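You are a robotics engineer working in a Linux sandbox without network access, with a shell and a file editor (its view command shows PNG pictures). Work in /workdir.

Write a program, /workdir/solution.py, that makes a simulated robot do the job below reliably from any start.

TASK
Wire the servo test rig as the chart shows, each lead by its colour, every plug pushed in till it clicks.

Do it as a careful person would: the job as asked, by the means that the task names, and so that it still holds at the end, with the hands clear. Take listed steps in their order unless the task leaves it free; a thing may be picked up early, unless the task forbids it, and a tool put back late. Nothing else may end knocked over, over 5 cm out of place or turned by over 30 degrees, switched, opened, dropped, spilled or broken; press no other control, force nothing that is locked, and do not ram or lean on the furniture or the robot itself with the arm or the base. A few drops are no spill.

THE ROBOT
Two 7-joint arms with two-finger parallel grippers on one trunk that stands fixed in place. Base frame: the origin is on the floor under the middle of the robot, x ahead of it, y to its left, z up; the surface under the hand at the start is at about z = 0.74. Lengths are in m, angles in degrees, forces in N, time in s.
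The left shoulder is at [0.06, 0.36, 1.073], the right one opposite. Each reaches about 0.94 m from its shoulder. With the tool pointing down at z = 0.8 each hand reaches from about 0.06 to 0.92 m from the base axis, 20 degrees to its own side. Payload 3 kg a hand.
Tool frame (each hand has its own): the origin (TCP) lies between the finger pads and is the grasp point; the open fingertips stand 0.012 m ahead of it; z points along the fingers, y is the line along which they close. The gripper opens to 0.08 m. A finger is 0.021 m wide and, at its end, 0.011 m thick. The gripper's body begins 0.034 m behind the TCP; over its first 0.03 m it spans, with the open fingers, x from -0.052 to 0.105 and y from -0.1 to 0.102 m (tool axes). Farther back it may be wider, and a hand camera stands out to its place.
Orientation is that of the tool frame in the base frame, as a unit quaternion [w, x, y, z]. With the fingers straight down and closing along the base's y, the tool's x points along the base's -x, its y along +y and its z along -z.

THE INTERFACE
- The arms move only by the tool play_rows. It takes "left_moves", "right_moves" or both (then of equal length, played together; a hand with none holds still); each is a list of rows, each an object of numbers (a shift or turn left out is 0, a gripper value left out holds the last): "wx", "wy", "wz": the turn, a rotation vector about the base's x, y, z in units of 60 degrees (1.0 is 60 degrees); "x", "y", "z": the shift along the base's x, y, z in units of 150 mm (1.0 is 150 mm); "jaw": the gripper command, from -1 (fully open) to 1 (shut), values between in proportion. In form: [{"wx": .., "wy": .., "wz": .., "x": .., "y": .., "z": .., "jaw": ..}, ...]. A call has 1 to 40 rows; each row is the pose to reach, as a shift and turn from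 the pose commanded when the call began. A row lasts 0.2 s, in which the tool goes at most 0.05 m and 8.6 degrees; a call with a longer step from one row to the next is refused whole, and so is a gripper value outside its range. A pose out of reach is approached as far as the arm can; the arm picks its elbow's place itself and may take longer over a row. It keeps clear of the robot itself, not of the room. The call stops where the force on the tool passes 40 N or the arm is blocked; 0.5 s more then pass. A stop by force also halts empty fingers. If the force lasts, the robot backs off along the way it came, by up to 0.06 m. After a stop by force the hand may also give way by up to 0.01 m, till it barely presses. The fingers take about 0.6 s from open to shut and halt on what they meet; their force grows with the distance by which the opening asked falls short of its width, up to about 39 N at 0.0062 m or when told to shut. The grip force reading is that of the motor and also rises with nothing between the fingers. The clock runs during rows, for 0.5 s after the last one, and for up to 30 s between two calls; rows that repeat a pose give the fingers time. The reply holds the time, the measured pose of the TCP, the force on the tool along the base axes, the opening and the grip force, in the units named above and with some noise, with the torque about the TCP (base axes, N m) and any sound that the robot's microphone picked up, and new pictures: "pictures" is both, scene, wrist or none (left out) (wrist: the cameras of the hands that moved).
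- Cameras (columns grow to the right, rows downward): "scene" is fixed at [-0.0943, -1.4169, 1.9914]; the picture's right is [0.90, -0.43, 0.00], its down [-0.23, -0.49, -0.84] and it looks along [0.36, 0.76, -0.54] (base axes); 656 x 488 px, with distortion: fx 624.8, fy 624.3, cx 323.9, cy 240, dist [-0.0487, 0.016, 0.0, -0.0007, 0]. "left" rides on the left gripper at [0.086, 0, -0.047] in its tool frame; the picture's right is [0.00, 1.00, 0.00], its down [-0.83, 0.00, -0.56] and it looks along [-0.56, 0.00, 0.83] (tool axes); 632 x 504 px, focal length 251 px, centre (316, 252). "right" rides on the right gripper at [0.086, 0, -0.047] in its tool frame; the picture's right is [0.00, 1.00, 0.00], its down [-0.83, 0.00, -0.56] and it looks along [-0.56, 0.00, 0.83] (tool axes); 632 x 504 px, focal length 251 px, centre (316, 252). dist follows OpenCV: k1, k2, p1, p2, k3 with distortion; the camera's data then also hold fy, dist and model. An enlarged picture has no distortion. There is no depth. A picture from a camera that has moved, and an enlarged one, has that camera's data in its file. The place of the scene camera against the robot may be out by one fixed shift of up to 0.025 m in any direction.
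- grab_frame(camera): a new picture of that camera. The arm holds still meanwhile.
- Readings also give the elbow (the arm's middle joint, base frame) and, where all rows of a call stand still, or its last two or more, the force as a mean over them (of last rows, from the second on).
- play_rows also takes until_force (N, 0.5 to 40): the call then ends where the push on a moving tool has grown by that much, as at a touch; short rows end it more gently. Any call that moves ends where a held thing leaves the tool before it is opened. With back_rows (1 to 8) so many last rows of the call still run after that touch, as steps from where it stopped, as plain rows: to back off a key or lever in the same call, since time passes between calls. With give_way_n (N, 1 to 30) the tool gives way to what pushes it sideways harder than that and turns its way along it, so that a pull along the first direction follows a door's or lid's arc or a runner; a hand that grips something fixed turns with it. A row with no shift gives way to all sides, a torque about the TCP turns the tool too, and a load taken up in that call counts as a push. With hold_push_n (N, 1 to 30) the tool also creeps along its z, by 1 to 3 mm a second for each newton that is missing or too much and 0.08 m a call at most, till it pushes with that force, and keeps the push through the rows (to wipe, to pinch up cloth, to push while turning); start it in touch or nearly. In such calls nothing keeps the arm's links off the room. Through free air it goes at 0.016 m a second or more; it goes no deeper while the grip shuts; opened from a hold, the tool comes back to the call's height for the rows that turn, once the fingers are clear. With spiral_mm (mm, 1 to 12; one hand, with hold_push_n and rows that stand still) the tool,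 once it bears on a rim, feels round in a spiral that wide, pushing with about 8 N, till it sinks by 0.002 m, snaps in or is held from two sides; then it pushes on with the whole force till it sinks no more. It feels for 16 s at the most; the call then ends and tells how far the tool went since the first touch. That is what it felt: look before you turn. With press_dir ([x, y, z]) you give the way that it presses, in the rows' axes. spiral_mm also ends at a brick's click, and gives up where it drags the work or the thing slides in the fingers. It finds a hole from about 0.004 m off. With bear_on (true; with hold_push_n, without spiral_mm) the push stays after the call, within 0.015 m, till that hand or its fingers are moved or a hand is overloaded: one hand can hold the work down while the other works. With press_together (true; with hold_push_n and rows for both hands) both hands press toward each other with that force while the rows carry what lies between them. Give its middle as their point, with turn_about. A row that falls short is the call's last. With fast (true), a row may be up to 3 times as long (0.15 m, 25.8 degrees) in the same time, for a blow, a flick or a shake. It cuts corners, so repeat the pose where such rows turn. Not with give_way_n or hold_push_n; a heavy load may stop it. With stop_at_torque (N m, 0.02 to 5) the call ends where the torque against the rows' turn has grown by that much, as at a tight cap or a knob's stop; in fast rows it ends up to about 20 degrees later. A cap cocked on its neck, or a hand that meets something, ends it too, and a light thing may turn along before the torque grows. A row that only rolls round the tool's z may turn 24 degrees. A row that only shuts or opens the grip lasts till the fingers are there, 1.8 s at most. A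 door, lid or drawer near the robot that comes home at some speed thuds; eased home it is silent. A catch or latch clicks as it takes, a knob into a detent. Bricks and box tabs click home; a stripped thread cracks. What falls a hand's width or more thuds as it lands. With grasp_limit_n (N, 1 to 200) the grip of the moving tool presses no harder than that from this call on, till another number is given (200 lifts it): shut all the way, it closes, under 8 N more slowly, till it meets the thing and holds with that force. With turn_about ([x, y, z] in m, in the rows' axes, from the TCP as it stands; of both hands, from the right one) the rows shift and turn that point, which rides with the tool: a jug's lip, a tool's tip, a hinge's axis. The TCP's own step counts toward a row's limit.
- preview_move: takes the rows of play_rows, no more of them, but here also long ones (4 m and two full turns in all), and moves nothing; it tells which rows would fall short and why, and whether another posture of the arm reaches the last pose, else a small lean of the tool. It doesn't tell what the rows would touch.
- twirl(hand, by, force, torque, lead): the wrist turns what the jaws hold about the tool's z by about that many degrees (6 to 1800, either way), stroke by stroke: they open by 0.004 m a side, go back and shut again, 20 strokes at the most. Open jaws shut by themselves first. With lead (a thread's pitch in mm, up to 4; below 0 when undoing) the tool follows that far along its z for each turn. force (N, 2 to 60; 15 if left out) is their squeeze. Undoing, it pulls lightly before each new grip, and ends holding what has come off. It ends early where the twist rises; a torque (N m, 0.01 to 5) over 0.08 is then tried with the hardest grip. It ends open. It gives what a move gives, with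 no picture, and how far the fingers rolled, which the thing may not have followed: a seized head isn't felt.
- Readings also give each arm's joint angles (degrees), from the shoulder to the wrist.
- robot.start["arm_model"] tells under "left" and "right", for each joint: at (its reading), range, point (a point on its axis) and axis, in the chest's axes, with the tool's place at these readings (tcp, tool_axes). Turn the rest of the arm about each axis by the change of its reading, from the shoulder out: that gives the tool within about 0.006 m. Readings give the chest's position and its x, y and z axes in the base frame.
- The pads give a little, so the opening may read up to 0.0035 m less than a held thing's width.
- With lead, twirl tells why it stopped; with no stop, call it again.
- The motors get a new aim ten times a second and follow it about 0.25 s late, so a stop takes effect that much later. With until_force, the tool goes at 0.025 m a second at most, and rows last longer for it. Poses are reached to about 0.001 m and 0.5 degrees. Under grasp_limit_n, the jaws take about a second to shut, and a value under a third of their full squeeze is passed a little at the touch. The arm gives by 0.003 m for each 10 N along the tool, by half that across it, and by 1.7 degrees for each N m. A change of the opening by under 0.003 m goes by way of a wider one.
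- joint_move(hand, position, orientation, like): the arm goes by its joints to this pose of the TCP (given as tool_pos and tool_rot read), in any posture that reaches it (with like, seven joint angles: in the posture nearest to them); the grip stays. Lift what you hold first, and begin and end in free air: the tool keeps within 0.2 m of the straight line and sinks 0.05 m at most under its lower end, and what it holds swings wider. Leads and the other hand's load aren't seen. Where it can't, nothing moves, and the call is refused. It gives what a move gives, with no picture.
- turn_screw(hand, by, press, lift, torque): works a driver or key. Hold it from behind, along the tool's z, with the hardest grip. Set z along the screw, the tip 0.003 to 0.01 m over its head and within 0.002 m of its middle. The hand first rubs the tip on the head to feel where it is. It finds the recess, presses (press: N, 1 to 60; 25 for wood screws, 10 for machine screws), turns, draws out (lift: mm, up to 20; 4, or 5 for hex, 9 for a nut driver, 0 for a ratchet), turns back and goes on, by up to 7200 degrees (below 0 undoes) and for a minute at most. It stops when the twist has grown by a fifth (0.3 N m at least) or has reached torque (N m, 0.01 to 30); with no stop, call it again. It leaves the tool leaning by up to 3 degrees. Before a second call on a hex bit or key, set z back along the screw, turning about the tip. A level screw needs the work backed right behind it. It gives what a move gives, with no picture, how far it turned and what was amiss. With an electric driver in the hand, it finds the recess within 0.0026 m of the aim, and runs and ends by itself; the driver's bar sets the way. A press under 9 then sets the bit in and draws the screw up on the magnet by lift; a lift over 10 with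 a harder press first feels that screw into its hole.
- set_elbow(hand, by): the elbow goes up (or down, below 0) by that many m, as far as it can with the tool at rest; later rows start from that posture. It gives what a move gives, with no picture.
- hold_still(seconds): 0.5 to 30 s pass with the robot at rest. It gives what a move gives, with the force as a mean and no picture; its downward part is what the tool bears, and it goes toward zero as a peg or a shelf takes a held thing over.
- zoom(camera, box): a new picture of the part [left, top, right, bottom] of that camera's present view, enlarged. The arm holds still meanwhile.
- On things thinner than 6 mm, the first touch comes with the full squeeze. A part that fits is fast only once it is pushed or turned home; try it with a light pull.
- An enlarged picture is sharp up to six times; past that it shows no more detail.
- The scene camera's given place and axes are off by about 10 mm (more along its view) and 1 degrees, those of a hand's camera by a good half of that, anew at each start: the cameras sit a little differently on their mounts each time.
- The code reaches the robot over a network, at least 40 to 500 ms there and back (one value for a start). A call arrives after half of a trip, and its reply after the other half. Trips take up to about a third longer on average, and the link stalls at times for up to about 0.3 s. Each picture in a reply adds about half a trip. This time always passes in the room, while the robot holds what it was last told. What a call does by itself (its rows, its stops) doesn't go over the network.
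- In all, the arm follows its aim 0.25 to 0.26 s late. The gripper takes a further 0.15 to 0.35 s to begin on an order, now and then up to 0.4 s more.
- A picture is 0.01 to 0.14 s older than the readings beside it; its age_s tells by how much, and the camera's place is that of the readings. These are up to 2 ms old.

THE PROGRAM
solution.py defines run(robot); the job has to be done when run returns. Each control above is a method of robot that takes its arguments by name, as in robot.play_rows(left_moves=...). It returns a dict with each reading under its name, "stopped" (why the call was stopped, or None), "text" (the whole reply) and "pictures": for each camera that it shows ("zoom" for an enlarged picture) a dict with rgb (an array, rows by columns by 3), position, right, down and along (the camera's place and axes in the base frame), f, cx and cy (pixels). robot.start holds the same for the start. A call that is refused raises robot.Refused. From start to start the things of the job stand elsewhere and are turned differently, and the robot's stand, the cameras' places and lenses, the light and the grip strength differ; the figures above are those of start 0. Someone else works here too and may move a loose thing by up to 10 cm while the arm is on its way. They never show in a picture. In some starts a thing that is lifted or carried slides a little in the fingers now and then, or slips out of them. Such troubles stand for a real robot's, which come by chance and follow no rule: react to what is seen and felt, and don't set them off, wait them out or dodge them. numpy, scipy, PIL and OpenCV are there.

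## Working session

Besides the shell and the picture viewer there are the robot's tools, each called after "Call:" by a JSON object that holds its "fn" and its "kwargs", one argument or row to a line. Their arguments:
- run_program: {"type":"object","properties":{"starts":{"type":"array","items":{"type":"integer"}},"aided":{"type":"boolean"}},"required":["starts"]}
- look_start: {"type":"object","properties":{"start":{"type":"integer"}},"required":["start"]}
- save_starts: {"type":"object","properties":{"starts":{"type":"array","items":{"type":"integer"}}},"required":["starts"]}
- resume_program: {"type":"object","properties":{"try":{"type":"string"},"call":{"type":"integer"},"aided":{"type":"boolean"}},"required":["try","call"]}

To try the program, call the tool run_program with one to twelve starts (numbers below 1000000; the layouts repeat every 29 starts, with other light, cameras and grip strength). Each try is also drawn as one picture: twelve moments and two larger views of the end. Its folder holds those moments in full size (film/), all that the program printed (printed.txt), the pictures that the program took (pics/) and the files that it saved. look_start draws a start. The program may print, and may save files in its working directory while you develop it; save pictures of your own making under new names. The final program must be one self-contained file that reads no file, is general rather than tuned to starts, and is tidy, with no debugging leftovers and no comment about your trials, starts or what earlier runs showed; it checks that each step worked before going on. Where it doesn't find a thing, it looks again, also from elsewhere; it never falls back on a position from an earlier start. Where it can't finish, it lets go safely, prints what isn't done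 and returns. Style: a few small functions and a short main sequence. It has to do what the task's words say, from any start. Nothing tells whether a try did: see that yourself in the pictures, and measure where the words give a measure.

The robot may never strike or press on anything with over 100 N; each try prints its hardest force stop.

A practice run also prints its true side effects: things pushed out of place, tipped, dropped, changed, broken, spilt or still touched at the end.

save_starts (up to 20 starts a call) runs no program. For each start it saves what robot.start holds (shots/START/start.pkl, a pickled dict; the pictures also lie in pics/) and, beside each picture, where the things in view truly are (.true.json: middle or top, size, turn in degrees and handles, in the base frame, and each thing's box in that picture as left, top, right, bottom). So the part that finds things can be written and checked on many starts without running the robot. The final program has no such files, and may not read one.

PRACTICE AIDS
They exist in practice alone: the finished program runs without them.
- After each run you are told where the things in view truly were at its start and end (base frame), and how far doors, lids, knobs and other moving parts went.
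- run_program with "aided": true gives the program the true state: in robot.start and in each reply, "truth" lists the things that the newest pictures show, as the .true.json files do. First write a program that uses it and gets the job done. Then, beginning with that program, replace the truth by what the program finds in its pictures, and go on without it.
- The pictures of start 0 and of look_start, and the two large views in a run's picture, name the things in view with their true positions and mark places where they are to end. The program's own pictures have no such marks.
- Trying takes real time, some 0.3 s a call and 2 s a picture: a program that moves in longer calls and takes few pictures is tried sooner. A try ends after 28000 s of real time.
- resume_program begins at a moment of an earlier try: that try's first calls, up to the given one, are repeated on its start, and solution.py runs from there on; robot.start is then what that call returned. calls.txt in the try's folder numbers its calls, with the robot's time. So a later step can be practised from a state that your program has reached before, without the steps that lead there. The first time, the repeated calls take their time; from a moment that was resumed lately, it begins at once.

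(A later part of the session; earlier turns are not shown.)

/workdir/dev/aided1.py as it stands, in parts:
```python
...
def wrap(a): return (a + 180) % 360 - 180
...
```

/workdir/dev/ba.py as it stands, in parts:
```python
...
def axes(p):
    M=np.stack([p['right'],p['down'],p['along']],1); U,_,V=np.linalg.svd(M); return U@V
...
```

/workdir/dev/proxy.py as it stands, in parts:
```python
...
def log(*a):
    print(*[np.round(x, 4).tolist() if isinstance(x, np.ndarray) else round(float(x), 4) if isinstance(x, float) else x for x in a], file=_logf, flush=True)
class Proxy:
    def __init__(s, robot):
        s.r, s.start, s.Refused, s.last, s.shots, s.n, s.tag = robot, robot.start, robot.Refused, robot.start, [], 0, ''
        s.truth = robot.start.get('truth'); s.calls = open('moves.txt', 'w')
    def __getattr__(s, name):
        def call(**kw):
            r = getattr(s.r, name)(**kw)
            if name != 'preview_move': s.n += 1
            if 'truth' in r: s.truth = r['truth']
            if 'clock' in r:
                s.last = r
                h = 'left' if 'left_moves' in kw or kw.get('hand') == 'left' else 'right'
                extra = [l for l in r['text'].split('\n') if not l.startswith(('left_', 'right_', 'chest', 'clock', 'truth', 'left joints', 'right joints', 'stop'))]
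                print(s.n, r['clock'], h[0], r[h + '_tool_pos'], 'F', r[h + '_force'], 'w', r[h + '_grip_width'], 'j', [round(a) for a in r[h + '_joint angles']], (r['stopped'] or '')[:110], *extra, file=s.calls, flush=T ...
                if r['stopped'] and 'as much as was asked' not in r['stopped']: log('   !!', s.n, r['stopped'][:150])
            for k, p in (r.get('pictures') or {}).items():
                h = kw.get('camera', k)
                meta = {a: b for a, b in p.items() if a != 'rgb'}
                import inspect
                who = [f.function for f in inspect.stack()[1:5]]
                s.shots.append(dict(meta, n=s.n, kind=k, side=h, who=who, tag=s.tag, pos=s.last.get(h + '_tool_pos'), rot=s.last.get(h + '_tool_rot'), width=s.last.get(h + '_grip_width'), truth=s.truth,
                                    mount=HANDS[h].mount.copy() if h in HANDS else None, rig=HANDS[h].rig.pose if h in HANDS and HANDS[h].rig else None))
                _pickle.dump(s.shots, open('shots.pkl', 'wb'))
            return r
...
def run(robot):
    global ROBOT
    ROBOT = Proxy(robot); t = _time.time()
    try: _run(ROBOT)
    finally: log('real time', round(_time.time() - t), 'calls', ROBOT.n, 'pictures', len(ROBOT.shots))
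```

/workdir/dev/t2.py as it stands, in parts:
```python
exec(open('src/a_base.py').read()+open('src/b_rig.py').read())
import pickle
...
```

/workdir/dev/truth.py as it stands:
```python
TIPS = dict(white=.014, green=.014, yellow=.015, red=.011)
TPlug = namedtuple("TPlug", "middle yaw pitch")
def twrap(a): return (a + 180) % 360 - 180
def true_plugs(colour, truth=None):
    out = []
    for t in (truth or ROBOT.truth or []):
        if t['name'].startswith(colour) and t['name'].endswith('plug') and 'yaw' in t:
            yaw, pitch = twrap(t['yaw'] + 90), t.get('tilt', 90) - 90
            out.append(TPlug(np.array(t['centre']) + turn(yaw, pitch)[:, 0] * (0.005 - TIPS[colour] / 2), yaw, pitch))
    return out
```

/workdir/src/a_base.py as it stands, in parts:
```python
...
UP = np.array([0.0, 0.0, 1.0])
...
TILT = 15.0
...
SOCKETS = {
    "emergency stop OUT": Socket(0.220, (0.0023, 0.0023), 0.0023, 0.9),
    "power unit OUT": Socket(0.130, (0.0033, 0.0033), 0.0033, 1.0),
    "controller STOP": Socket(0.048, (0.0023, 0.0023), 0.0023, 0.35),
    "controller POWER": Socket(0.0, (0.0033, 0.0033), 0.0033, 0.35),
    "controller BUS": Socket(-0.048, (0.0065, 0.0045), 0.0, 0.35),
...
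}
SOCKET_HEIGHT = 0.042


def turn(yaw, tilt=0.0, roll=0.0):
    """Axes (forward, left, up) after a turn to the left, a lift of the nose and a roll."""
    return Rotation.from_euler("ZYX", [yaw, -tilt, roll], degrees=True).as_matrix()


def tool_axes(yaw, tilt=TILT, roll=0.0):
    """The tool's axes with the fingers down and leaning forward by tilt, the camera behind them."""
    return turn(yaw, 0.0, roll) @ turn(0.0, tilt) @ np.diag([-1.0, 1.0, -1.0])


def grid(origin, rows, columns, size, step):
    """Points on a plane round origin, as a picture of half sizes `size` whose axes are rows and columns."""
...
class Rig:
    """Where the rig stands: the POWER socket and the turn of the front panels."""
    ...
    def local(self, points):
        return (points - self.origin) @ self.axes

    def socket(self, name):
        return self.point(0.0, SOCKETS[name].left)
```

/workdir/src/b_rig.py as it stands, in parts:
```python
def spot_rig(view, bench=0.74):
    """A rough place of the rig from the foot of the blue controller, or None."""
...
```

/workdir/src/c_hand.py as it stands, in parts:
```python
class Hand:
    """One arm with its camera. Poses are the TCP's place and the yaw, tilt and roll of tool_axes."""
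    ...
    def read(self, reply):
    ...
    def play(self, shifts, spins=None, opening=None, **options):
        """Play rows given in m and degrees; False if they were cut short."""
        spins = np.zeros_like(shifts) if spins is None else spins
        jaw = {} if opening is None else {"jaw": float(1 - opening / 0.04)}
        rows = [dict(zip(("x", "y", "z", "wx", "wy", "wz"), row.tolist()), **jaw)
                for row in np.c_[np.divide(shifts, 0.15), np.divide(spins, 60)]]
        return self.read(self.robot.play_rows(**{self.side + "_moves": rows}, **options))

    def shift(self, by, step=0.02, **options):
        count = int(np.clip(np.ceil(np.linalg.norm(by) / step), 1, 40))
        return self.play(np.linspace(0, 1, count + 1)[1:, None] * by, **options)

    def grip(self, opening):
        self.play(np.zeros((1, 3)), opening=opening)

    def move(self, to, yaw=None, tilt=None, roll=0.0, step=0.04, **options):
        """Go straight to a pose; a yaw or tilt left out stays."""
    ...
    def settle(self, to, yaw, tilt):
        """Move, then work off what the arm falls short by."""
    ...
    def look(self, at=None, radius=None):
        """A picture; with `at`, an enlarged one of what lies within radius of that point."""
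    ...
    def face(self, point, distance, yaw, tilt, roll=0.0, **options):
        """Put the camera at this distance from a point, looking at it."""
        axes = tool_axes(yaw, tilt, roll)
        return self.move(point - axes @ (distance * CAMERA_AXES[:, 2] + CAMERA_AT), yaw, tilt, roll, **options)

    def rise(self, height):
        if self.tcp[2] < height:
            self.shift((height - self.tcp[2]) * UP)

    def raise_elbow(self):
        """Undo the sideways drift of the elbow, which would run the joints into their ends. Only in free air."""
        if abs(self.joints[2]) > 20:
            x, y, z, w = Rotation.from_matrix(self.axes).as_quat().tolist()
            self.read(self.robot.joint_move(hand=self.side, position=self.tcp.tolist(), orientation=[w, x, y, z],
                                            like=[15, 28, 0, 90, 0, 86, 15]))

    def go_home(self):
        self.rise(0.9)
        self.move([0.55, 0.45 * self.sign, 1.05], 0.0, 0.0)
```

View /workdir/pics/m.png

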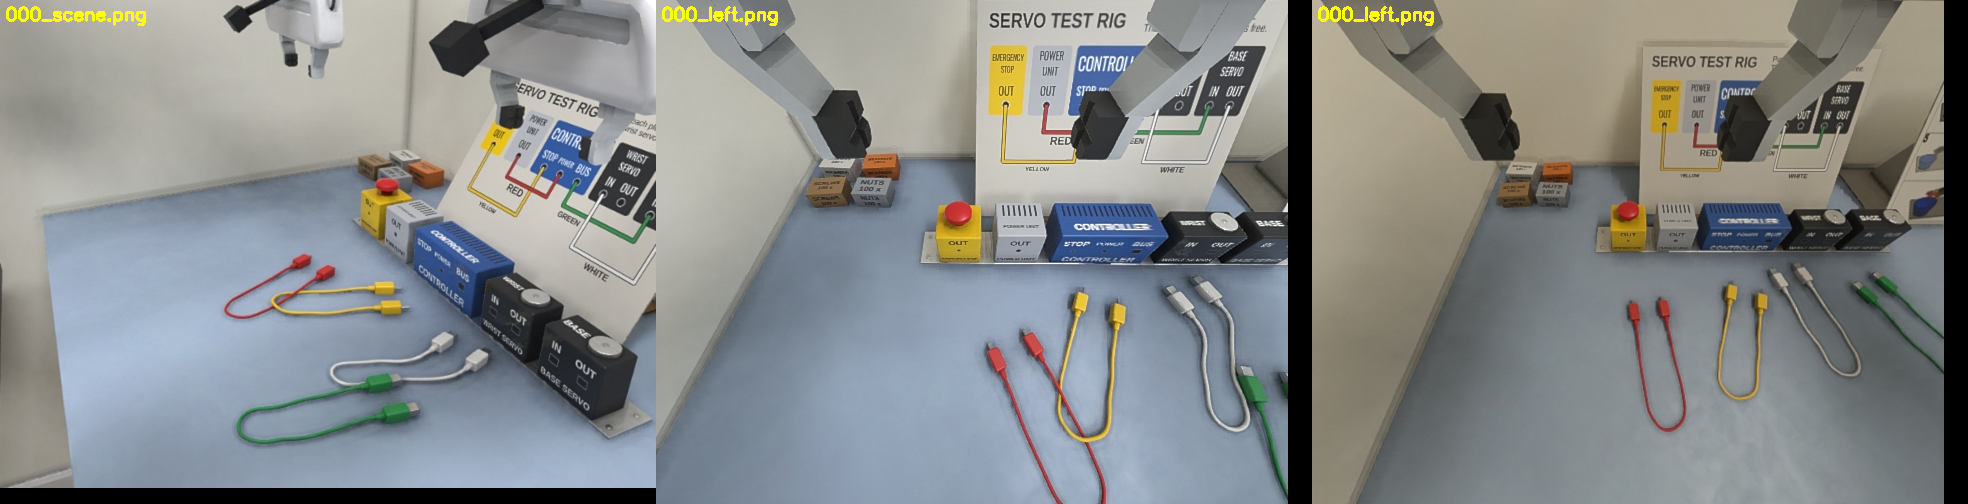

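```bash
cd /workdir && python3 - <<'E'
s=open('src/c_hand.py').read()
s=s.replace("self.move([0.55, 0.45 * self.sign, 1.05], 0.0, 0.0)\n","""self.move([0.52, 0.36 * self.sign, 1.05], 0.0, 0.0)
        self.raise_elbow()


class Arms:
    \"\"\"Both hands: one works while the other waits at home.\"\"\"

    def __init__(self, robot):
        self.busy, self.idle = Hand(robot, "left"), Hand(robot, "right")
        self.idle.go_home()

    def nearest(self, *points):
        \"\"\"The hand that reaches all these points best.\"\"\"
        busy, idle = (max(np.hypot(x - 0.06, y - 0.36 * hand.sign) for x, y, _ in points)
                      for hand in (self.busy, self.idle))
        if idle < busy - 0.04:
            self.busy.go_home()
            self.busy, self.idle = self.idle, self.busy
        return self.busy
""")
s=s.replace("""    def grip(self, opening):""","""    def holds_plug(self):
        return 0.013 < self.width < 0.0165

    def grip(self, opening):""")
open('src/c_hand.py','w').write(s)
s=open('src/a_base.py').read()
s=s.replace('''SOCKET_HEIGHT = 0.042
''','''SOCKET_HEIGHT = 0.042

# The chart, in the order of work: a lead's sockets, the length of its plugs' tips, its side of the rig.
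Lead = namedtuple("Lead", "colour first second tip side")
YELLOW = Lead("yellow", "controller STOP", "emergency stop OUT", 0.015, 1)
WHITE = Lead("white", "wrist servo IN", "base servo OUT", 0.014, -1)
GREEN = Lead("green", "controller BUS", "base servo IN", 0.014, -1)
RED = Lead("red", "controller POWER", "power unit OUT", 0.011, 1)
LEADS = (YELLOW, WHITE, GREEN, RED)

# A plug: the middle of its body, where it points and how far its nose is raised.
Plug = namedtuple("Plug", "middle yaw pitch")
BODY = np.array([0.0135, 0.008, 0.0075])
''')
s=s.replace('''def turn(yaw''','''def wrap(angle):
    return (angle + 180) % 360 - 180


def turn(yaw''',1)
open('src/a_base.py','w').write(s)
E
cat > dev/stub_see.py <<'E'
def loose_plugs(view, rig, lead):
    return [Plug(*p) for p in true_plugs(lead.colour) if p.middle[2] < 0.77]
def lying_plug(view, rig, lead, plug):
    c = [p for p in loose_plugs(view, rig, lead) if np.linalg.norm(p.middle - plug.middle) < .03]
    return min(c, key=lambda p: np.linalg.norm(p.middle - plug.middle)) if c else None
def held_plug(view, lead):
    c = [Plug(*p) for p in true_plugs(lead.colour) if np.linalg.norm(p.middle - view.tcp) < .03]
    return c[0] if c else None
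def socket_gap(view, rig, lead, name):
    for p in true_plugs(lead.colour):
        a, l, u = rig.local(p.middle)
        if abs(l - SOCKETS[name].left) < .005 and abs(u) < .008 and a > -.032: return -a - BODY[0]
def calibrate(hand):
    hand.face(np.array([0.74, 0.1 * hand.sign, 0.76]), 0.32, 0.0, 0.0, opening=0.08)
    rig = spot_rig(hand.look())
    y = [t['centre'][1] + d for T in (ROBOT.start['truth'], ROBOT.truth) for t in T for n, d in (('green trial ball', .46), ('red trial ball', .51), ('orange jaw', .551), ('white jaw', .552)) if t['name'] == n]
    y0 = round((y[0] - .015) / .05) * .05 + .015 if y else (Y0[0] if Y0 else round((rig.origin[1] - .015) / .05) * .05 + .015)
    Y0.append(y0); hand.rig = Rig([.765, y0, .782, 0.0]); log('rig', y0, None if rig is None else rig.pose)
    middle = hand.rig.point(0.0, 0.05 if hand.sign > 0 else -0.12)
    for pose in ((0.22, 0, 0, 0), (0.19, -30, 15, 0), (0.17, -10, 22, 20), (0.15, 0, 32, 0), (0.17, 10, 22, -20), (0.19, 30, 15, 0)):
        hand.face(middle, *pose); hand.look(); hand.look(middle, 0.6 * pose[0])
    return True
Y0 = []
def summary():
    return ' '.join(f"{c[0]}{p.middle[0]*1e3:.0f},{(p.middle[1]-Y0[0])*1e3:.0f},{p.yaw:.0f}" + ('' if abs(p.middle[2]-.7472)<.0008 else f"(z{p.middle[2]*1e3:.0f},p{p.pitch:.0f})") for c in TIPS for p in true_plugs(c) if not (p.middle[2] > .77 and p.middle[0] > .749))
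E
cat > src/e_plan.py <<'E'
def survey(arms, lead, left=0.0, ahead=0.0):
    """Take a hand to where its camera sees the lead's part of the bench from above."""
    point = arms.busy.rig.point(ahead - 0.12, left + (0.16 if lead.side > 0 else -0.18), -SOCKET_HEIGHT)
    hand = arms.nearest(point)
    hand.rise(0.87)
    hand.face(point, 0.33, hand.rig.yaw, -25.0, opening=0.08)
    hand.raise_elbow()
    return hand


def find_plugs(arms, lead, count):
    """The lead's plugs that lie on the bench, looked for from further places while some are missing."""
    found = []
    for left, ahead in ((0.0, 0.0), (-0.15 * lead.side, -0.03), (0.1 * lead.side, -0.1), (0.0, -0.15)):
        hand = survey(arms, lead, left, ahead)
        seen = loose_plugs(hand.look(), hand.rig, lead)
        found += [new for new in seen if all(np.linalg.norm(new.middle - old.middle) > 0.015 for old in found)]
        if len(found) >= count:
            break
    log('find', ROBOT.n, lead.colour, len(found), summary())
    return found[:count]


def clearance(rig, tcp, yaw):
    """How far the hand, down on the bench, stays from the rig's front."""
    outline = np.array([[0.039, 0.045, 0], [0.039, -0.045, 0], [0.02, 0.102, 0], [0.02, -0.102, 0], [-0.11, 0, 0]])
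    return -rig.local(tcp + outline @ turn(yaw).T)[:, 0].max()


def plan_grip(rig, plug):
    """The TCP's place and yaw for a grip on the plug from behind, or None if there is no room for the hand."""
    for back, skew in ((0.0045, 0), (0.0045, 7), (0.007, 7), (0.007, 14)):
        tcp = plug.middle - back * turn(plug.yaw)[:, 0] + 0.008 * UP
        yaw = plug.yaw - np.clip(plug.yaw - rig.yaw, -skew, skew)
        if clearance(rig, tcp, yaw) > 0.003:
            return tcp, yaw
    return None


def pick(hand, lead, plug, higher=0.0):
    """Look at the plug from close by, grip it and lift it."""
    for _ in range(3):
        grip = plan_grip(hand.rig, plug)
        if grip is None or not hand.move(grip[0] + turn(grip[1]) @ [-0.02, 0, 0.07], grip[1], TILT, opening=0.034):
            log('   no grip', ROBOT.n, plug, grip)
            return False
        expected, plug = plug, lying_plug(hand.look(plug.middle, 0.05), hand.rig, lead, plug)
        if plug is None:
            log('   gone', ROBOT.n)
            return False
        if np.linalg.norm(plug.middle - expected.middle) < 0.01 and abs(wrap(plug.yaw - expected.yaw)) < 20:
            break
    grip = plan_grip(hand.rig, plug)
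    if grip is None or not hand.move(grip[0] + 0.025 * UP, grip[1], TILT):
        return False
    ok = hand.move(grip[0] + higher * UP, grip[1], TILT, until_force=6)
    hand.grip(0.0)
    log('   pick', ROBOT.n, hand.side, lead.colour, plug.middle, plug.yaw, 'yaw', grip[1], 'ok', ok, hand.tcp - grip[0], 'width', hand.width)
    if hand.holds_plug():
        hand.shift(0.028 * UP, step=0.01)
    return hand.holds_plug()


def let_go(hand):
    hand.grip(0.03)
    hand.shift(0.05 * UP - 0.008 * hand.rig.axes[:, 0], step=0.012)


def put_down(hand, spot, yaw):
    """Carry what the hand holds to a spot, first away from the rig, and lay it there."""
    start, width = hand.tcp, hand.width
    hand.move([min(spot[0], start[0]), start[1] + (spot[1] - start[1]) / 4, start[2]],
              hand.angles[0] + (yaw - hand.angles[0]) / 3, TILT, step=0.02)
    if hand.width > width / 2:
        hand.move([*spot[:2], hand.rig.bench + 0.04], yaw, step=0.02)
    if hand.width > width / 2:
        hand.move([*spot[:2], hand.rig.bench + 0.017], until_force=5)
    laid = hand.width > width / 2
    let_go(hand)
    return laid


def lay_out(arms, lead, choose, ahead, left, yaw):
    """Move the plug that `choose` rates highest to a spot, given outward from the lead's first socket."""
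    for _ in range(3):
        plugs, rig = find_plugs(arms, lead, 2), arms.busy.rig
        if not plugs:
            return
        plug = max(plugs, key=lambda plug: rig.local(plug.middle) @ choose)
        spot = rig.point(ahead, SOCKETS[lead.first].left + lead.side * left)
        hand = arms.nearest(plug.middle, spot)
        if pick(hand, lead, plug, higher=0.003) and put_down(hand, spot, rig.yaw + lead.side * yaw):
            return
        let_go(hand)


def push_home(hand):
    """Feel for the hole and push the held plug in; True if it clicked."""
    hand.play(np.zeros((10, 3)), hold_push_n=18, spiral_mm=5, press_dir=hand.rig.axes[:, 0].tolist())
    return hand.clicked


def plug_in(hand, lead, name):
    """Carry the held plug to its socket, measure how it sits in the fingers and push it in."""
    rig, ahead = hand.rig, hand.rig.axes[:, 0]
    hand.rise(rig.origin[2] + 0.025)
    for _ in range(3):
        if not hand.move(rig.point(-0.1, SOCKETS[name].left, 0.025), rig.yaw, -10.0, step=0.025):
            return False
        plug = held_plug(hand.look(hand.tcp + 0.007 * hand.axes[:, 2], 0.022), lead)
        if plug is None:
            return False
        tilt, offset = hand.angles[1] - plug.pitch, hand.axes.T @ (plug.middle - hand.tcp) * [1, 0, 1]
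        offset = tool_axes(rig.yaw, tilt) @ offset
        log('   held', ROBOT.n, hand.side, offset, 'tilt', tilt, hand.width)
        seat = rig.socket(name) - BODY[0] * ahead - offset
        if not (hand.move(seat - (lead.tip + 0.012) * ahead, rig.yaw, tilt, step=0.015)
                and hand.settle(seat - (lead.tip + 0.003) * ahead, rig.yaw, tilt)):
            return False
        ok = push_home(hand)
        log('   push', ROBOT.n, name, ok, hand.tcp - seat, hand.width)
        if ok:
            return True
        if not hand.holds_plug():
            return False
        hand.shift(-0.03 * ahead, step=0.005)
    return False


def gaps(arms, lead):
    """For each of the lead's sockets, how far its plug stands out, or None if it has none."""
    hand, names = survey(arms, lead), (lead.first, lead.second)
    view = hand.look(hand.rig.point(-0.02, np.mean([SOCKETS[name].left for name in names])), 0.1)
    return {name: socket_gap(view, hand.rig, lead, name) for name in names}


def wire(arms, lead):
    """Work on a lead till both its plugs are seen to be home; the sockets that are left undone."""
    for _ in range(6):
        undone = {name: gap for name, gap in gaps(arms, lead).items() if gap is None or gap > 0.003}
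        if not undone:
            break
        name, rig = next(iter(undone)), arms.busy.rig
        plugs = find_plugs(arms, lead, len(undone))
        if not plugs:
            break
        plug = min(plugs, key=lambda plug: np.linalg.norm(plug.middle - rig.socket(name)))
        hand = arms.nearest(plug.middle, rig.socket(name))
        if not (pick(hand, lead, plug) and plug_in(hand, lead, name)) and hand.holds_plug():
            put_down(hand, rig.point(-0.14, SOCKETS[name].left), rig.yaw + 50 * lead.side)
        else:
            let_go(hand)
    return list(undone)


def run(robot):
    arms = Arms(robot)
    for y in (0.4, -0.4):
        calibrate(arms.nearest([0.7, y, 0.8]))
    for outer, inner in ((GREEN, WHITE), (RED, YELLOW)):
        lay_out(arms, outer, [0, -outer.side, 0], -0.29, 0.10, -60)
        lay_out(arms, outer, [1, 0, 0], -0.27, 0.36, 70)
        lay_out(arms, inner, [0, inner.side, 0], -0.18, 0.22, 70)
    for lead in LEADS:
        log('WIRE', lead.colour, wire(arms, lead))
    arms.busy.go_home()
E
python3 - <<'E'
s=open('/workdir/dev/proxy.py').read()
s=s.replace("""'right joints', 'stop'))]""","""'right joints', 'stop'))]
                s.elbow = max(getattr(s, 'elbow_', 0), r['left_elbow'][1]); s.elbow_ = s.elbow
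                if any(('reach' in l or 'heard' in l and 'snap' not in l) for l in extra): log('   !', s.n, [l[:160] for l in extra])""")
s=s.replace("s.truth = robot.start.get('truth');","s.elbow_ = 0; s.truth = robot.start.get('truth');")
s=s.replace("'as much as was asked' not in r['stopped']:","'as much as was asked' not in r['stopped'] and 'it sank' not in r['stopped']:")
s=s.replace("'pictures', len(ROBOT.shots))","'pictures', len(ROBOT.shots), 'elbow', ROBOT.elbow_)")
open('/workdir/dev/proxy.py','w').write(s)
E
cat src/a_base.py src/b_rig.py src/c_hand.py dev/truth.py dev/stub_see.py src/e_plan.py dev/proxy.py > solution.py; python3 -c "import ast;ast.parse(open('/workdir/solution.py').read())"
```

```text
(no output)
```

Call:
{"fn": "run_program", "kwargs": {
  "starts": [5,9,12,13,15,16,17,25,26,1],
  "aided": true
}}

```text
start 5: the program ran to its end; ended at 481 s after 310 calls; force stops 0; side effects: none; picture: runs/010_start5/film.png
truly, at the start (base frame, m): yellow stop lead middle [0.562, 0.123, 0.743]; yellow stop plug middle [0.666, 0.115, 0.747], turned -109.0 degrees; yellow stop plug middle [0.65, 0.066, 0.747], turned -109.0 degrees; red power lead middle [0.621, 0.3, 0.743]; red power plug middle [0.717, 0.263, 0.747], turned -126.0 degrees; red power plug middle [0.686, 0.221, 0.747], turned -126.0 degrees; green bus lead middle [0.486, -0.056, 0.743]; green bus plug middle [0.586, -0.027, 0.747], turned -88.0 degrees; green bus plug middle [0.588, -0.079, 0.747], turned -88.0 degrees; white bus lead middle [0.597, -0.036, 0.743]; white bus plug middle [0.698, -0.04, 0.747], turned -102.0 degrees; white bus plug middle [0.688, -0.091, 0.747], turned -102.0 degrees; green trial ball middle [0.715, -0.395, 0.758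], turned 90.0 degrees; red trial ball middle [0.715, -0.445, 0.758], turned 90.0 degrees; yellow trial ball middle [0.715, -0.495, 0.758], turned 90.0 degrees; white jaw middle [0.628, -0.487, 0.748], turned 120.0 degrees
truly, at the end (base frame, m): yellow stop lead middle [0.663, 0.198, 0.763]; yellow stop plug middle [0.753, 0.285, 0.782], turned -90.0 degrees; yellow stop plug middle [0.753, 0.113, 0.782], turned -90.0 degrees; red power lead middle [0.657, 0.131, 0.763]; red power plug middle [0.751, 0.195, 0.782], turned -90.0 degrees; red power plug middle [0.751, 0.065, 0.782], turned -90.0 degrees; green bus lead middle [0.663, -0.072, 0.766]; green bus plug middle [0.752, 0.017, 0.782], turned -90.0 degrees; green bus plug middle [0.753, -0.163, 0.782], turned -90.0 degrees; white bus lead middle [0.661, -0.126, 0.763]; white bus plug middle [0.752, -0.053, 0.782], turned -90.0 degrees; white bus plug middle [0.753, -0.207, 0.782], turned -90.0 degrees; orange jaw middle [0.567, -0.486, 0.748], turned 120.0 degrees; white jaw middle [0.628, -0.487, 0.748], turned 120.0 degrees; green trial ball middle [0.715, -0.395, 0.758], turned 90.0 degrees; red trial ball middle [0.715, -0.445, 0.758], turned 90.0 degrees

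start 9: the program ran to its end; ended at 450 s after 316 calls; force stops 0; side effects: none; picture: runs/010_start9/film.png
truly, at the start (base frame, m): yellow stop lead middle [0.566, 0.121, 0.743]; yellow stop plug middle [0.659, 0.169, 0.747], turned -77.0 degrees; yellow stop plug middle [0.671, 0.118, 0.747], turned -77.0 degrees; red power lead middle [0.565, 0.264, 0.743]; red power plug middle [0.649, 0.325, 0.747], turned -69.0 degrees; red power plug middle [0.668, 0.276, 0.747], turned -69.0 degrees; green bus lead middle [0.509, -0.006, 0.744]; green bus plug middle [0.61, 0.021, 0.748], turned -90.0 degrees; green bus plug middle [0.611, -0.031, 0.747], turned -89.0 degrees; white bus lead middle [0.616, 0.02, 0.743]; white bus plug middle [0.717, 0.048, 0.747], turned -89.0 degrees; white bus plug middle [0.718, -0.004, 0.747], turned -89.0 degrees
truly, at the end (base frame, m): yellow stop lead middle [0.663, 0.248, 0.763]; yellow stop plug middle [0.753, 0.335, 0.782], turned -90.0 degrees; yellow stop plug middle [0.753, 0.163, 0.782], turned -90.0 degrees; red power lead middle [0.657, 0.18, 0.763]; red power plug middle [0.751, 0.245, 0.782], turned -90.0 degrees; red power plug middle [0.751, 0.115, 0.782], turned -90.0 degrees; green bus lead middle [0.663, -0.022, 0.766]; green bus plug middle [0.752, 0.067, 0.782], turned -90.0 degrees; green bus plug middle [0.753, -0.112, 0.782], turned -90.0 degrees; white bus lead middle [0.66, -0.08, 0.763]; white bus plug middle [0.752, -0.003, 0.782], turned -90.0 degrees; white bus plug middle [0.753, -0.156, 0.782], turned -90.0 degrees; orange jaw middle [0.567, -0.436, 0.748], turned 120.0 degrees; white jaw middle [0.628, -0.437, 0.748], turned 120.0 degrees; green trial ball middle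 [0.715, -0.345, 0.758], turned 90.0 degrees; red trial ball middle [0.715, -0.395, 0.758], turned 90.0 degrees

start 12: the program ran to its end; ended at 581 s after 392 calls; force stops 5, the hardest at 40 N; side effects: none; picture: runs/010_start12/film.png
truly, at the start (base frame, m): yellow stop lead middle [0.588, 0.145, 0.743]; yellow stop plug middle [0.693, 0.141, 0.747], turned -104.0 degrees; yellow stop plug middle [0.677, 0.091, 0.747], turned -107.0 degrees; red power lead middle [0.519, 0.175, 0.744]; red power plug middle [0.624, 0.174, 0.747], turned -104.0 degrees; red power plug middle [0.606, 0.125, 0.748], turned -105.0 degrees; green bus lead middle [0.579, -0.091, 0.745]; green bus plug middle [0.68, -0.135, 0.747], turned -124.0 degrees; green bus plug middle [0.639, -0.169, 0.747], turned -125.0 degrees; white bus lead middle [0.584, -0.037, 0.744]; white bus plug middle [0.655, 0.034, 0.747], turned -62.0 degrees; white bus plug middle [0.688, -0.008, 0.747], turned -62.0 degrees; green trial ball middle [0.715, -0.395, 0.758], turned 90.0 degrees; orange jaw middle [0.566, -0.486, 0.748], turned 120.0 degrees; red trial ball middle [0.715, -0.445, 0.758], turned 90.0 degrees; white jaw middle [0.628, -0.487, 0.748], turned 120.0 degrees
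truly, at the end (base frame, m): yellow stop lead middle [0.663, 0.198, 0.763]; yellow stop plug middle [0.753, 0.285, 0.782], turned -90.0 degrees; yellow stop plug middle [0.753, 0.113, 0.782], turned -90.0 degrees; red power lead middle [0.657, 0.129, 0.763]; red power plug middle [0.751, 0.195, 0.782], turned -89.0 degrees; red power plug middle [0.751, 0.065, 0.782], turned -90.0 degrees; green bus lead middle [0.716, -0.081, 0.769]; green bus plug middle [0.752, 0.017, 0.782], turned -90.0 degrees; green bus plug middle [0.629, -0.167, 0.747], turned -111.0 degrees; white bus lead middle [0.671, -0.124, 0.763]; white bus plug middle [0.752, -0.053, 0.782], turned -89.0 degrees; white bus plug middle [0.752, -0.207, 0.782], turned -90.0 degrees; orange jaw middle [0.566, -0.486, 0.748], turned 120.0 degrees; white jaw middle [0.628, -0.487, 0.748], turned 120.0 degrees; green trial ball middle [0.715, -0.395, 0.758], turned 90.0 degrees; red trial ball middle [0.715, -0.445, 0.758], turned 90.0 degrees

start 13: the program ran to its end; ended at 551 s after 313 calls; force stops 0; side effects: none; picture: runs/010_start13/film.png
truly, at the start (base frame, m): yellow stop lead middle [0.595, 0.069, 0.744]; yellow stop plug middle [0.698, 0.055, 0.747], turned -114.0 degrees; yellow stop plug middle [0.68, 0.006, 0.747], turned -112.0 degrees; red power lead middle [0.535, 0.118, 0.744]; red power plug middle [0.616, 0.182, 0.747], turned -67.0 degrees; red power plug middle [0.636, 0.133, 0.748], turned -64.0 degrees; green bus lead middle [0.483, -0.139, 0.743]; green bus plug middle [0.587, -0.128, 0.747], turned -99.0 degrees; green bus plug middle [0.579, -0.18, 0.747], turned -99.0 degrees; white bus lead middle [0.612, -0.11, 0.743]; white bus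 plug middle [0.699, -0.091, 0.747], turned -71.0 degrees; white bus plug middle [0.717, -0.14, 0.747], turned -71.0 degrees; green trial ball middle [0.715, -0.445, 0.758], turned 90.0 degrees; red trial ball middle [0.715, -0.495, 0.758], turned 90.0 degrees; white jaw middle [0.628, -0.537, 0.748], turned 120.0 degrees; yellow trial ball middle [0.715, -0.545, 0.758], turned 90.0 degrees
truly, at the end (base frame, m): yellow stop lead middle [0.663, 0.148, 0.763]; yellow stop plug middle [0.753, 0.235, 0.782], turned -90.0 degrees; yellow stop plug middle [0.753, 0.063, 0.782], turned -90.0 degrees; red power lead middle [0.657, 0.079, 0.763]; red power plug middle [0.751, 0.145, 0.782], turned -89.0 degrees; red power plug middle [0.751, 0.015, 0.782], turned -90.0 degrees; green bus lead middle [0.663, -0.122, 0.765]; green bus plug middle [0.752, -0.033, 0.782], turned -90.0 degrees; green bus plug middle [0.753, -0.213, 0.782], turned -90.0 degrees; white bus lead middle [0.665, -0.165, 0.764]; white bus plug middle [0.752, -0.103, 0.782], turned -90.0 degrees; white bus plug middle [0.753, -0.257, 0.782], turned -90.0 degrees; orange jaw middle [0.567, -0.536, 0.748], turned 120.0 degrees; green trial ball middle [0.715, -0.445, 0.758], turned 90.0 degrees; white jaw middle [0.628, -0.537, 0.748], turned 120.0 degrees; red trial ball middle [0.715, -0.495, 0.758], turned 90.0 degrees

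start 15: the program ran to its end; ended at 582 s after 317 calls; force stops 0; side effects: none; picture: runs/010_start15/film.png
truly, at the start (base frame, m): yellow stop lead middle [0.567, 0.142, 0.745]; yellow stop plug middle [0.667, 0.176, 0.747], turned -85.0 degrees; yellow stop plug middle [0.668, 0.122, 0.748], turned -85.0 degrees; red power lead middle [0.522, 0.244, 0.743]; red power plug middle [0.61, 0.298, 0.747], turned -73.0 degrees; red power plug middle [0.625, 0.249, 0.747], turned -73.0 degrees; green bus lead middle [0.574, -0.105, 0.743]; green bus plug middle [0.664, -0.051, 0.747], turned -73.0 degrees; green bus plug middle [0.679, -0.101, 0.747], turned -73.0 degrees; white bus lead middle [0.61, 0.089, 0.743]; white bus plug middle [0.714, 0.076, 0.747], turned -112.0 degrees; white bus plug middle [0.695, 0.027, 0.747], turned -112.0 degrees; green trial ball middle [0.715, -0.345, 0.758], turned 90.0 degrees; red trial ball middle [0.715, -0.395, 0.758], turned 90.0 degrees; yellow trial ball middle [0.715, -0.445, 0.758], turned 90.0 degrees; white jaw middle [0.628, -0.437, 0.748], turned 120.0 degrees
truly, at the end (base frame, m): yellow stop lead middle [0.663, 0.248, 0.763]; yellow stop plug middle [0.753, 0.335, 0.782], turned -90.0 degrees; yellow stop plug middle [0.753, 0.163, 0.782], turned -90.0 degrees; red power lead middle [0.657, 0.179, 0.763]; red power plug middle [0.751, 0.245, 0.782], turned -90.0 degrees; red power plug middle [0.751, 0.115, 0.782], turned -90.0 degrees; green bus lead middle [0.663, -0.023, 0.766]; green bus plug middle [0.752, 0.067, 0.782], turned -90.0 degrees; green bus plug middle [0.752, -0.113, 0.782], turned -90.0 degrees; white bus lead middle [0.66, -0.08, 0.763]; white bus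 plug middle [0.752, -0.003, 0.782], turned -90.0 degrees; white bus plug middle [0.752, -0.157, 0.782], turned -90.0 degrees; orange jaw middle [0.566, -0.436, 0.748], turned 120.0 degrees; white jaw middle [0.628, -0.437, 0.748], turned 120.0 degrees; green trial ball middle [0.715, -0.345, 0.758], turned 90.0 degrees; red trial ball middle [0.715, -0.395, 0.758], turned 90.0 degrees

start 16: the program ran to its end; ended at 439 s after 316 calls; force stops 0; side effects: none; picture: runs/010_start16/film.png
truly, at the start (base frame, m): yellow stop lead middle [0.557, 0.117, 0.746]; yellow stop plug middle [0.66, 0.102, 0.747], turned -115.0 degrees; yellow stop plug middle [0.64, 0.054, 0.747], turned -111.0 degrees; red power lead middle [0.532, 0.172, 0.743]; red power plug middle [0.598, 0.251, 0.747], turned -54.0 degrees; red power plug middle [0.628, 0.209, 0.747], turned -54.0 degrees; green bus lead middle [0.524, -0.064, 0.743]; green bus plug middle [0.627, -0.076, 0.747], turned -111.0 degrees; green bus plug middle [0.609, -0.125, 0.747], turned -111.0 degrees; white bus lead middle [0.611, 0.011, 0.743]; white bus plug middle [0.715, 0.024, 0.747], turned -97.0 degrees; white bus plug middle [0.709, -0.027, 0.747], turned -97.0 degrees; green trial ball middle [0.715, -0.395, 0.758], turned 90.0 degrees; red trial ball middle [0.715, -0.445, 0.758], turned 90.0 degrees; orange jaw middle [0.567, -0.486, 0.748], turned 120.0 degrees; white jaw middle [0.628, -0.487, 0.748], turned 120.0 degrees
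truly, at the end (base frame, m): yellow stop lead middle [0.663, 0.198, 0.762]; yellow stop plug middle [0.753, 0.285, 0.782], turned -90.0 degrees; yellow stop plug middle [0.753, 0.113, 0.782], turned -90.0 degrees; red power lead middle [0.657, 0.129, 0.763]; red power plug middle [0.751, 0.195, 0.782], turned -90.0 degrees; red power plug middle [0.751, 0.065, 0.782], turned -90.0 degrees; green bus lead middle [0.663, -0.072, 0.766]; green bus plug middle [0.752, 0.017, 0.782], turned -90.0 degrees; green bus plug middle [0.752, -0.163, 0.782], turned -90.0 degrees; white bus lead middle [0.66, -0.129, 0.763]; white bus plug middle [0.752, -0.053, 0.782], turned -90.0 degrees; white bus plug middle [0.753, -0.206, 0.782], turned -90.0 degrees; orange jaw middle [0.567, -0.486, 0.748], turned 120.0 degrees; white jaw middle [0.628, -0.487, 0.748], turned 120.0 degrees; green trial ball middle [0.715, -0.395, 0.758], turned 90.0 degrees; red trial ball middle [0.715, -0.445, 0.758], turned 90.0 degrees

start 17: the program ran to its end; ended at 457 s after 316 calls; force stops 1, the hardest at 40 N; side effects: none; picture: runs/010_start17/film.png
truly, at the start (base frame, m): yellow stop lead middle [0.564, 0.032, 0.743]; yellow stop plug middle [0.659, 0.077, 0.747], turned -79.0 degrees; yellow stop plug middle [0.668, 0.026, 0.747], turned -79.0 degrees; red power lead middle [0.526, 0.21, 0.743]; red power plug middle [0.628, 0.21, 0.747], turned -105.0 degrees; red power plug middle [0.615, 0.16, 0.747], turned -105.0 degrees; green bus lead middle [0.588, -0.138, 0.743]; green bus plug middle [0.686, -0.17, 0.747], turned -119.0 degrees; green bus plug middle [0.662, -0.213, 0.747], turned -122.0 degrees; white bus lead middle [0.614, -0.077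, 0.745]; white bus plug middle [0.712, -0.046, 0.747], turned -86.0 degrees; white bus plug middle [0.719, -0.096, 0.747], turned -90.0 degrees
truly, at the end (base frame, m): yellow stop lead middle [0.663, 0.148, 0.763]; yellow stop plug middle [0.753, 0.235, 0.782], turned -90.0 degrees; yellow stop plug middle [0.753, 0.063, 0.782], turned -90.0 degrees; red power lead middle [0.657, 0.08, 0.763]; red power plug middle [0.751, 0.145, 0.782], turned -90.0 degrees; red power plug middle [0.751, 0.015, 0.782], turned -90.0 degrees; green bus lead middle [0.663, -0.122, 0.766]; green bus plug middle [0.752, -0.033, 0.782], turned -90.0 degrees; green bus plug middle [0.753, -0.213, 0.782], turned -90.0 degrees; white bus lead middle [0.66, -0.18, 0.763]; white bus plug middle [0.752, -0.103, 0.782], turned -90.0 degrees; white bus plug middle [0.753, -0.257, 0.782], turned -90.0 degrees; orange jaw middle [0.567, -0.536, 0.748], turned 120.0 degrees; green trial ball middle [0.715, -0.445, 0.758], turned 90.0 degrees; white jaw middle [0.628, -0.537, 0.748], turned 120.0 degrees; red trial ball middle [0.715, -0.495, 0.758], turned 90.0 degrees

start 25: the program ran to its end; ended at 516 s after 313 calls; force stops 0; side effects: none; picture: runs/010_start25/film.png
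truly, at the start (base frame, m): yellow stop lead middle [0.602, 0.119, 0.743]; yellow stop plug middle [0.687, 0.181, 0.747], turned -69.0 degrees; yellow stop plug middle [0.706, 0.132, 0.747], turned -69.0 degrees; red power lead middle [0.577, 0.232, 0.743]; red power plug middle [0.666, 0.285, 0.747], turned -74.0 degrees; red power plug middle [0.68, 0.235, 0.747], turned -74.0 degrees; green bus lead middle [0.48, -0.046, 0.743]; green bus plug middle [0.582, -0.025, 0.747], turned -92.0 degrees; green bus plug middle [0.58, -0.077, 0.747], turned -92.0 degrees; white bus lead middle [0.585, 0.017, 0.743]; white bus plug middle [0.689, 0.017, 0.747], turned -104.0 degrees; white bus plug middle [0.676, -0.033, 0.747], turned -104.0 degrees; green trial ball middle [0.715, -0.395, 0.758], turned 90.0 degrees
truly, at the end (base frame, m): yellow stop lead middle [0.663, 0.198, 0.763]; yellow stop plug middle [0.753, 0.285, 0.782], turned -90.0 degrees; yellow stop plug middle [0.753, 0.113, 0.782], turned -90.0 degrees; red power lead middle [0.657, 0.13, 0.763]; red power plug middle [0.751, 0.195, 0.782], turned -90.0 degrees; red power plug middle [0.751, 0.065, 0.782], turned -90.0 degrees; green bus lead middle [0.663, -0.072, 0.766]; green bus plug middle [0.752, 0.017, 0.782], turned -90.0 degrees; green bus plug middle [0.753, -0.163, 0.782], turned -90.0 degrees; white bus lead middle [0.66, -0.13, 0.763]; white bus plug middle [0.752, -0.053, 0.782], turned -90.0 degrees; white bus plug middle [0.752, -0.207, 0.782], turned -90.0 degrees; orange jaw middle [0.566, -0.486, 0.748], turned 120.0 degrees; white jaw middle [0.628, -0.487, 0.748], turned 120.0 degrees; green trial ball middle [0.715, -0.395, 0.758], turned 90.0 degrees; red trial ball middle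 [0.715, -0.445, 0.758], turned 90.0 degrees

start 26: the program ran to its end; ended at 452 s after 317 calls; force stops 0; side effects: none; picture: runs/010_start26/film.png
truly, at the start (base frame, m): yellow stop lead middle [0.604, 0.193, 0.743]; yellow stop plug middle [0.699, 0.238, 0.747], turned -79.0 degrees; yellow stop plug middle [0.709, 0.187, 0.747], turned -79.0 degrees; red power lead middle [0.588, 0.297, 0.743]; red power plug middle [0.668, 0.362, 0.747], turned -66.0 degrees; red power plug middle [0.69, 0.314, 0.747], turned -66.0 degrees; green bus lead middle [0.485, -0.077, 0.744]; green bus plug middle [0.576, -0.025, 0.748], turned -74.0 degrees; green bus plug middle [0.59, -0.075, 0.747], turned -74.0 degrees; white bus lead middle [0.564, -0.021, 0.743]; white bus plug middle [0.652, 0.036, 0.747], turned -72.0 degrees; white bus plug middle [0.669, -0.014, 0.747], turned -72.0 degrees; green trial ball middle [0.715, -0.345, 0.758], turned 90.0 degrees; red trial ball middle [0.715, -0.395, 0.758], turned 90.0 degrees; orange jaw middle [0.567, -0.436, 0.748], turned 120.0 degrees; white jaw middle [0.628, -0.437, 0.748], turned 120.0 degrees
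truly, at the end (base frame, m): yellow stop lead middle [0.663, 0.248, 0.762]; yellow stop plug middle [0.753, 0.335, 0.782], turned -89.0 degrees; yellow stop plug middle [0.753, 0.163, 0.782], turned -90.0 degrees; red power lead middle [0.657, 0.18, 0.763]; red power plug middle [0.751, 0.245, 0.782], turned -90.0 degrees; red power plug middle [0.751, 0.115, 0.782], turned -90.0 degrees; green bus lead middle [0.663, -0.022, 0.766]; green bus plug middle [0.752, 0.067, 0.782], turned -90.0 degrees; green bus plug middle [0.752, -0.112, 0.782], turned -90.0 degrees; white bus lead middle [0.661, -0.083, 0.762]; white bus plug middle [0.752, -0.003, 0.782], turned -90.0 degrees; white bus plug middle [0.753, -0.157, 0.782], turned -90.0 degrees; orange jaw middle [0.567, -0.436, 0.748], turned 120.0 degrees; white jaw middle [0.628, -0.437, 0.748], turned 120.0 degrees; green trial ball middle [0.715, -0.345, 0.758], turned 90.0 degrees; red trial ball middle [0.715, -0.395, 0.758], turned 90.0 degrees

start 1: the program ran to its end; ended at 466 s after 312 calls; force stops 0; side effects: none; picture: runs/010_start1/film.png
truly, at the start (base frame, m): yellow stop lead middle [0.578, 0.179, 0.743]; yellow stop plug middle [0.666, 0.235, 0.747], turned -72.0 degrees; yellow stop plug middle [0.682, 0.185, 0.747], turned -72.0 degrees; red power lead middle [0.605, 0.33, 0.743]; red power plug middle [0.708, 0.332, 0.747], turned -104.0 degrees; red power plug middle [0.696, 0.281, 0.747], turned -104.0 degrees; green bus lead middle [0.561, -0.119, 0.743]; green bus plug middle [0.661, -0.086, 0.747], turned -86.0 degrees; green bus plug middle [0.664, -0.138, 0.747], turned -86.0 degrees; white bus lead middle [0.579, 0.009, 0.743]; white bus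 plug middle [0.68, 0.034, 0.747], turned -90.0 degrees; white bus plug middle [0.68, -0.018, 0.747], turned -90.0 degrees; green trial ball middle [0.715, -0.345, 0.758], turned 90.0 degrees; red trial ball middle [0.715, -0.395, 0.758], turned 90.0 degrees
truly, at the end (base frame, m): yellow stop lead middle [0.663, 0.248, 0.762]; yellow stop plug middle [0.753, 0.335, 0.782], turned -90.0 degrees; yellow stop plug middle [0.753, 0.163, 0.782], turned -90.0 degrees; red power lead middle [0.658, 0.181, 0.763]; red power plug middle [0.751, 0.245, 0.782], turned -90.0 degrees; red power plug middle [0.751, 0.115, 0.782], turned -90.0 degrees; green bus lead middle [0.663, -0.023, 0.766]; green bus plug middle [0.753, 0.067, 0.782], turned -90.0 degrees; green bus plug middle [0.753, -0.113, 0.782], turned -90.0 degrees; white bus lead middle [0.66, -0.08, 0.763]; white bus plug middle [0.753, -0.003, 0.782], turned -90.0 degrees; white bus plug middle [0.752, -0.157, 0.782], turned -90.0 degrees; orange jaw middle [0.566, -0.436, 0.748], turned 120.0 degrees; white jaw middle [0.628, -0.437, 0.748], turned 120.0 degrees; green trial ball middle [0.715, -0.345, 0.758], turned 90.0 degrees; red trial ball middle [0.715, -0.395, 0.758], turned 90.0 degrees
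```

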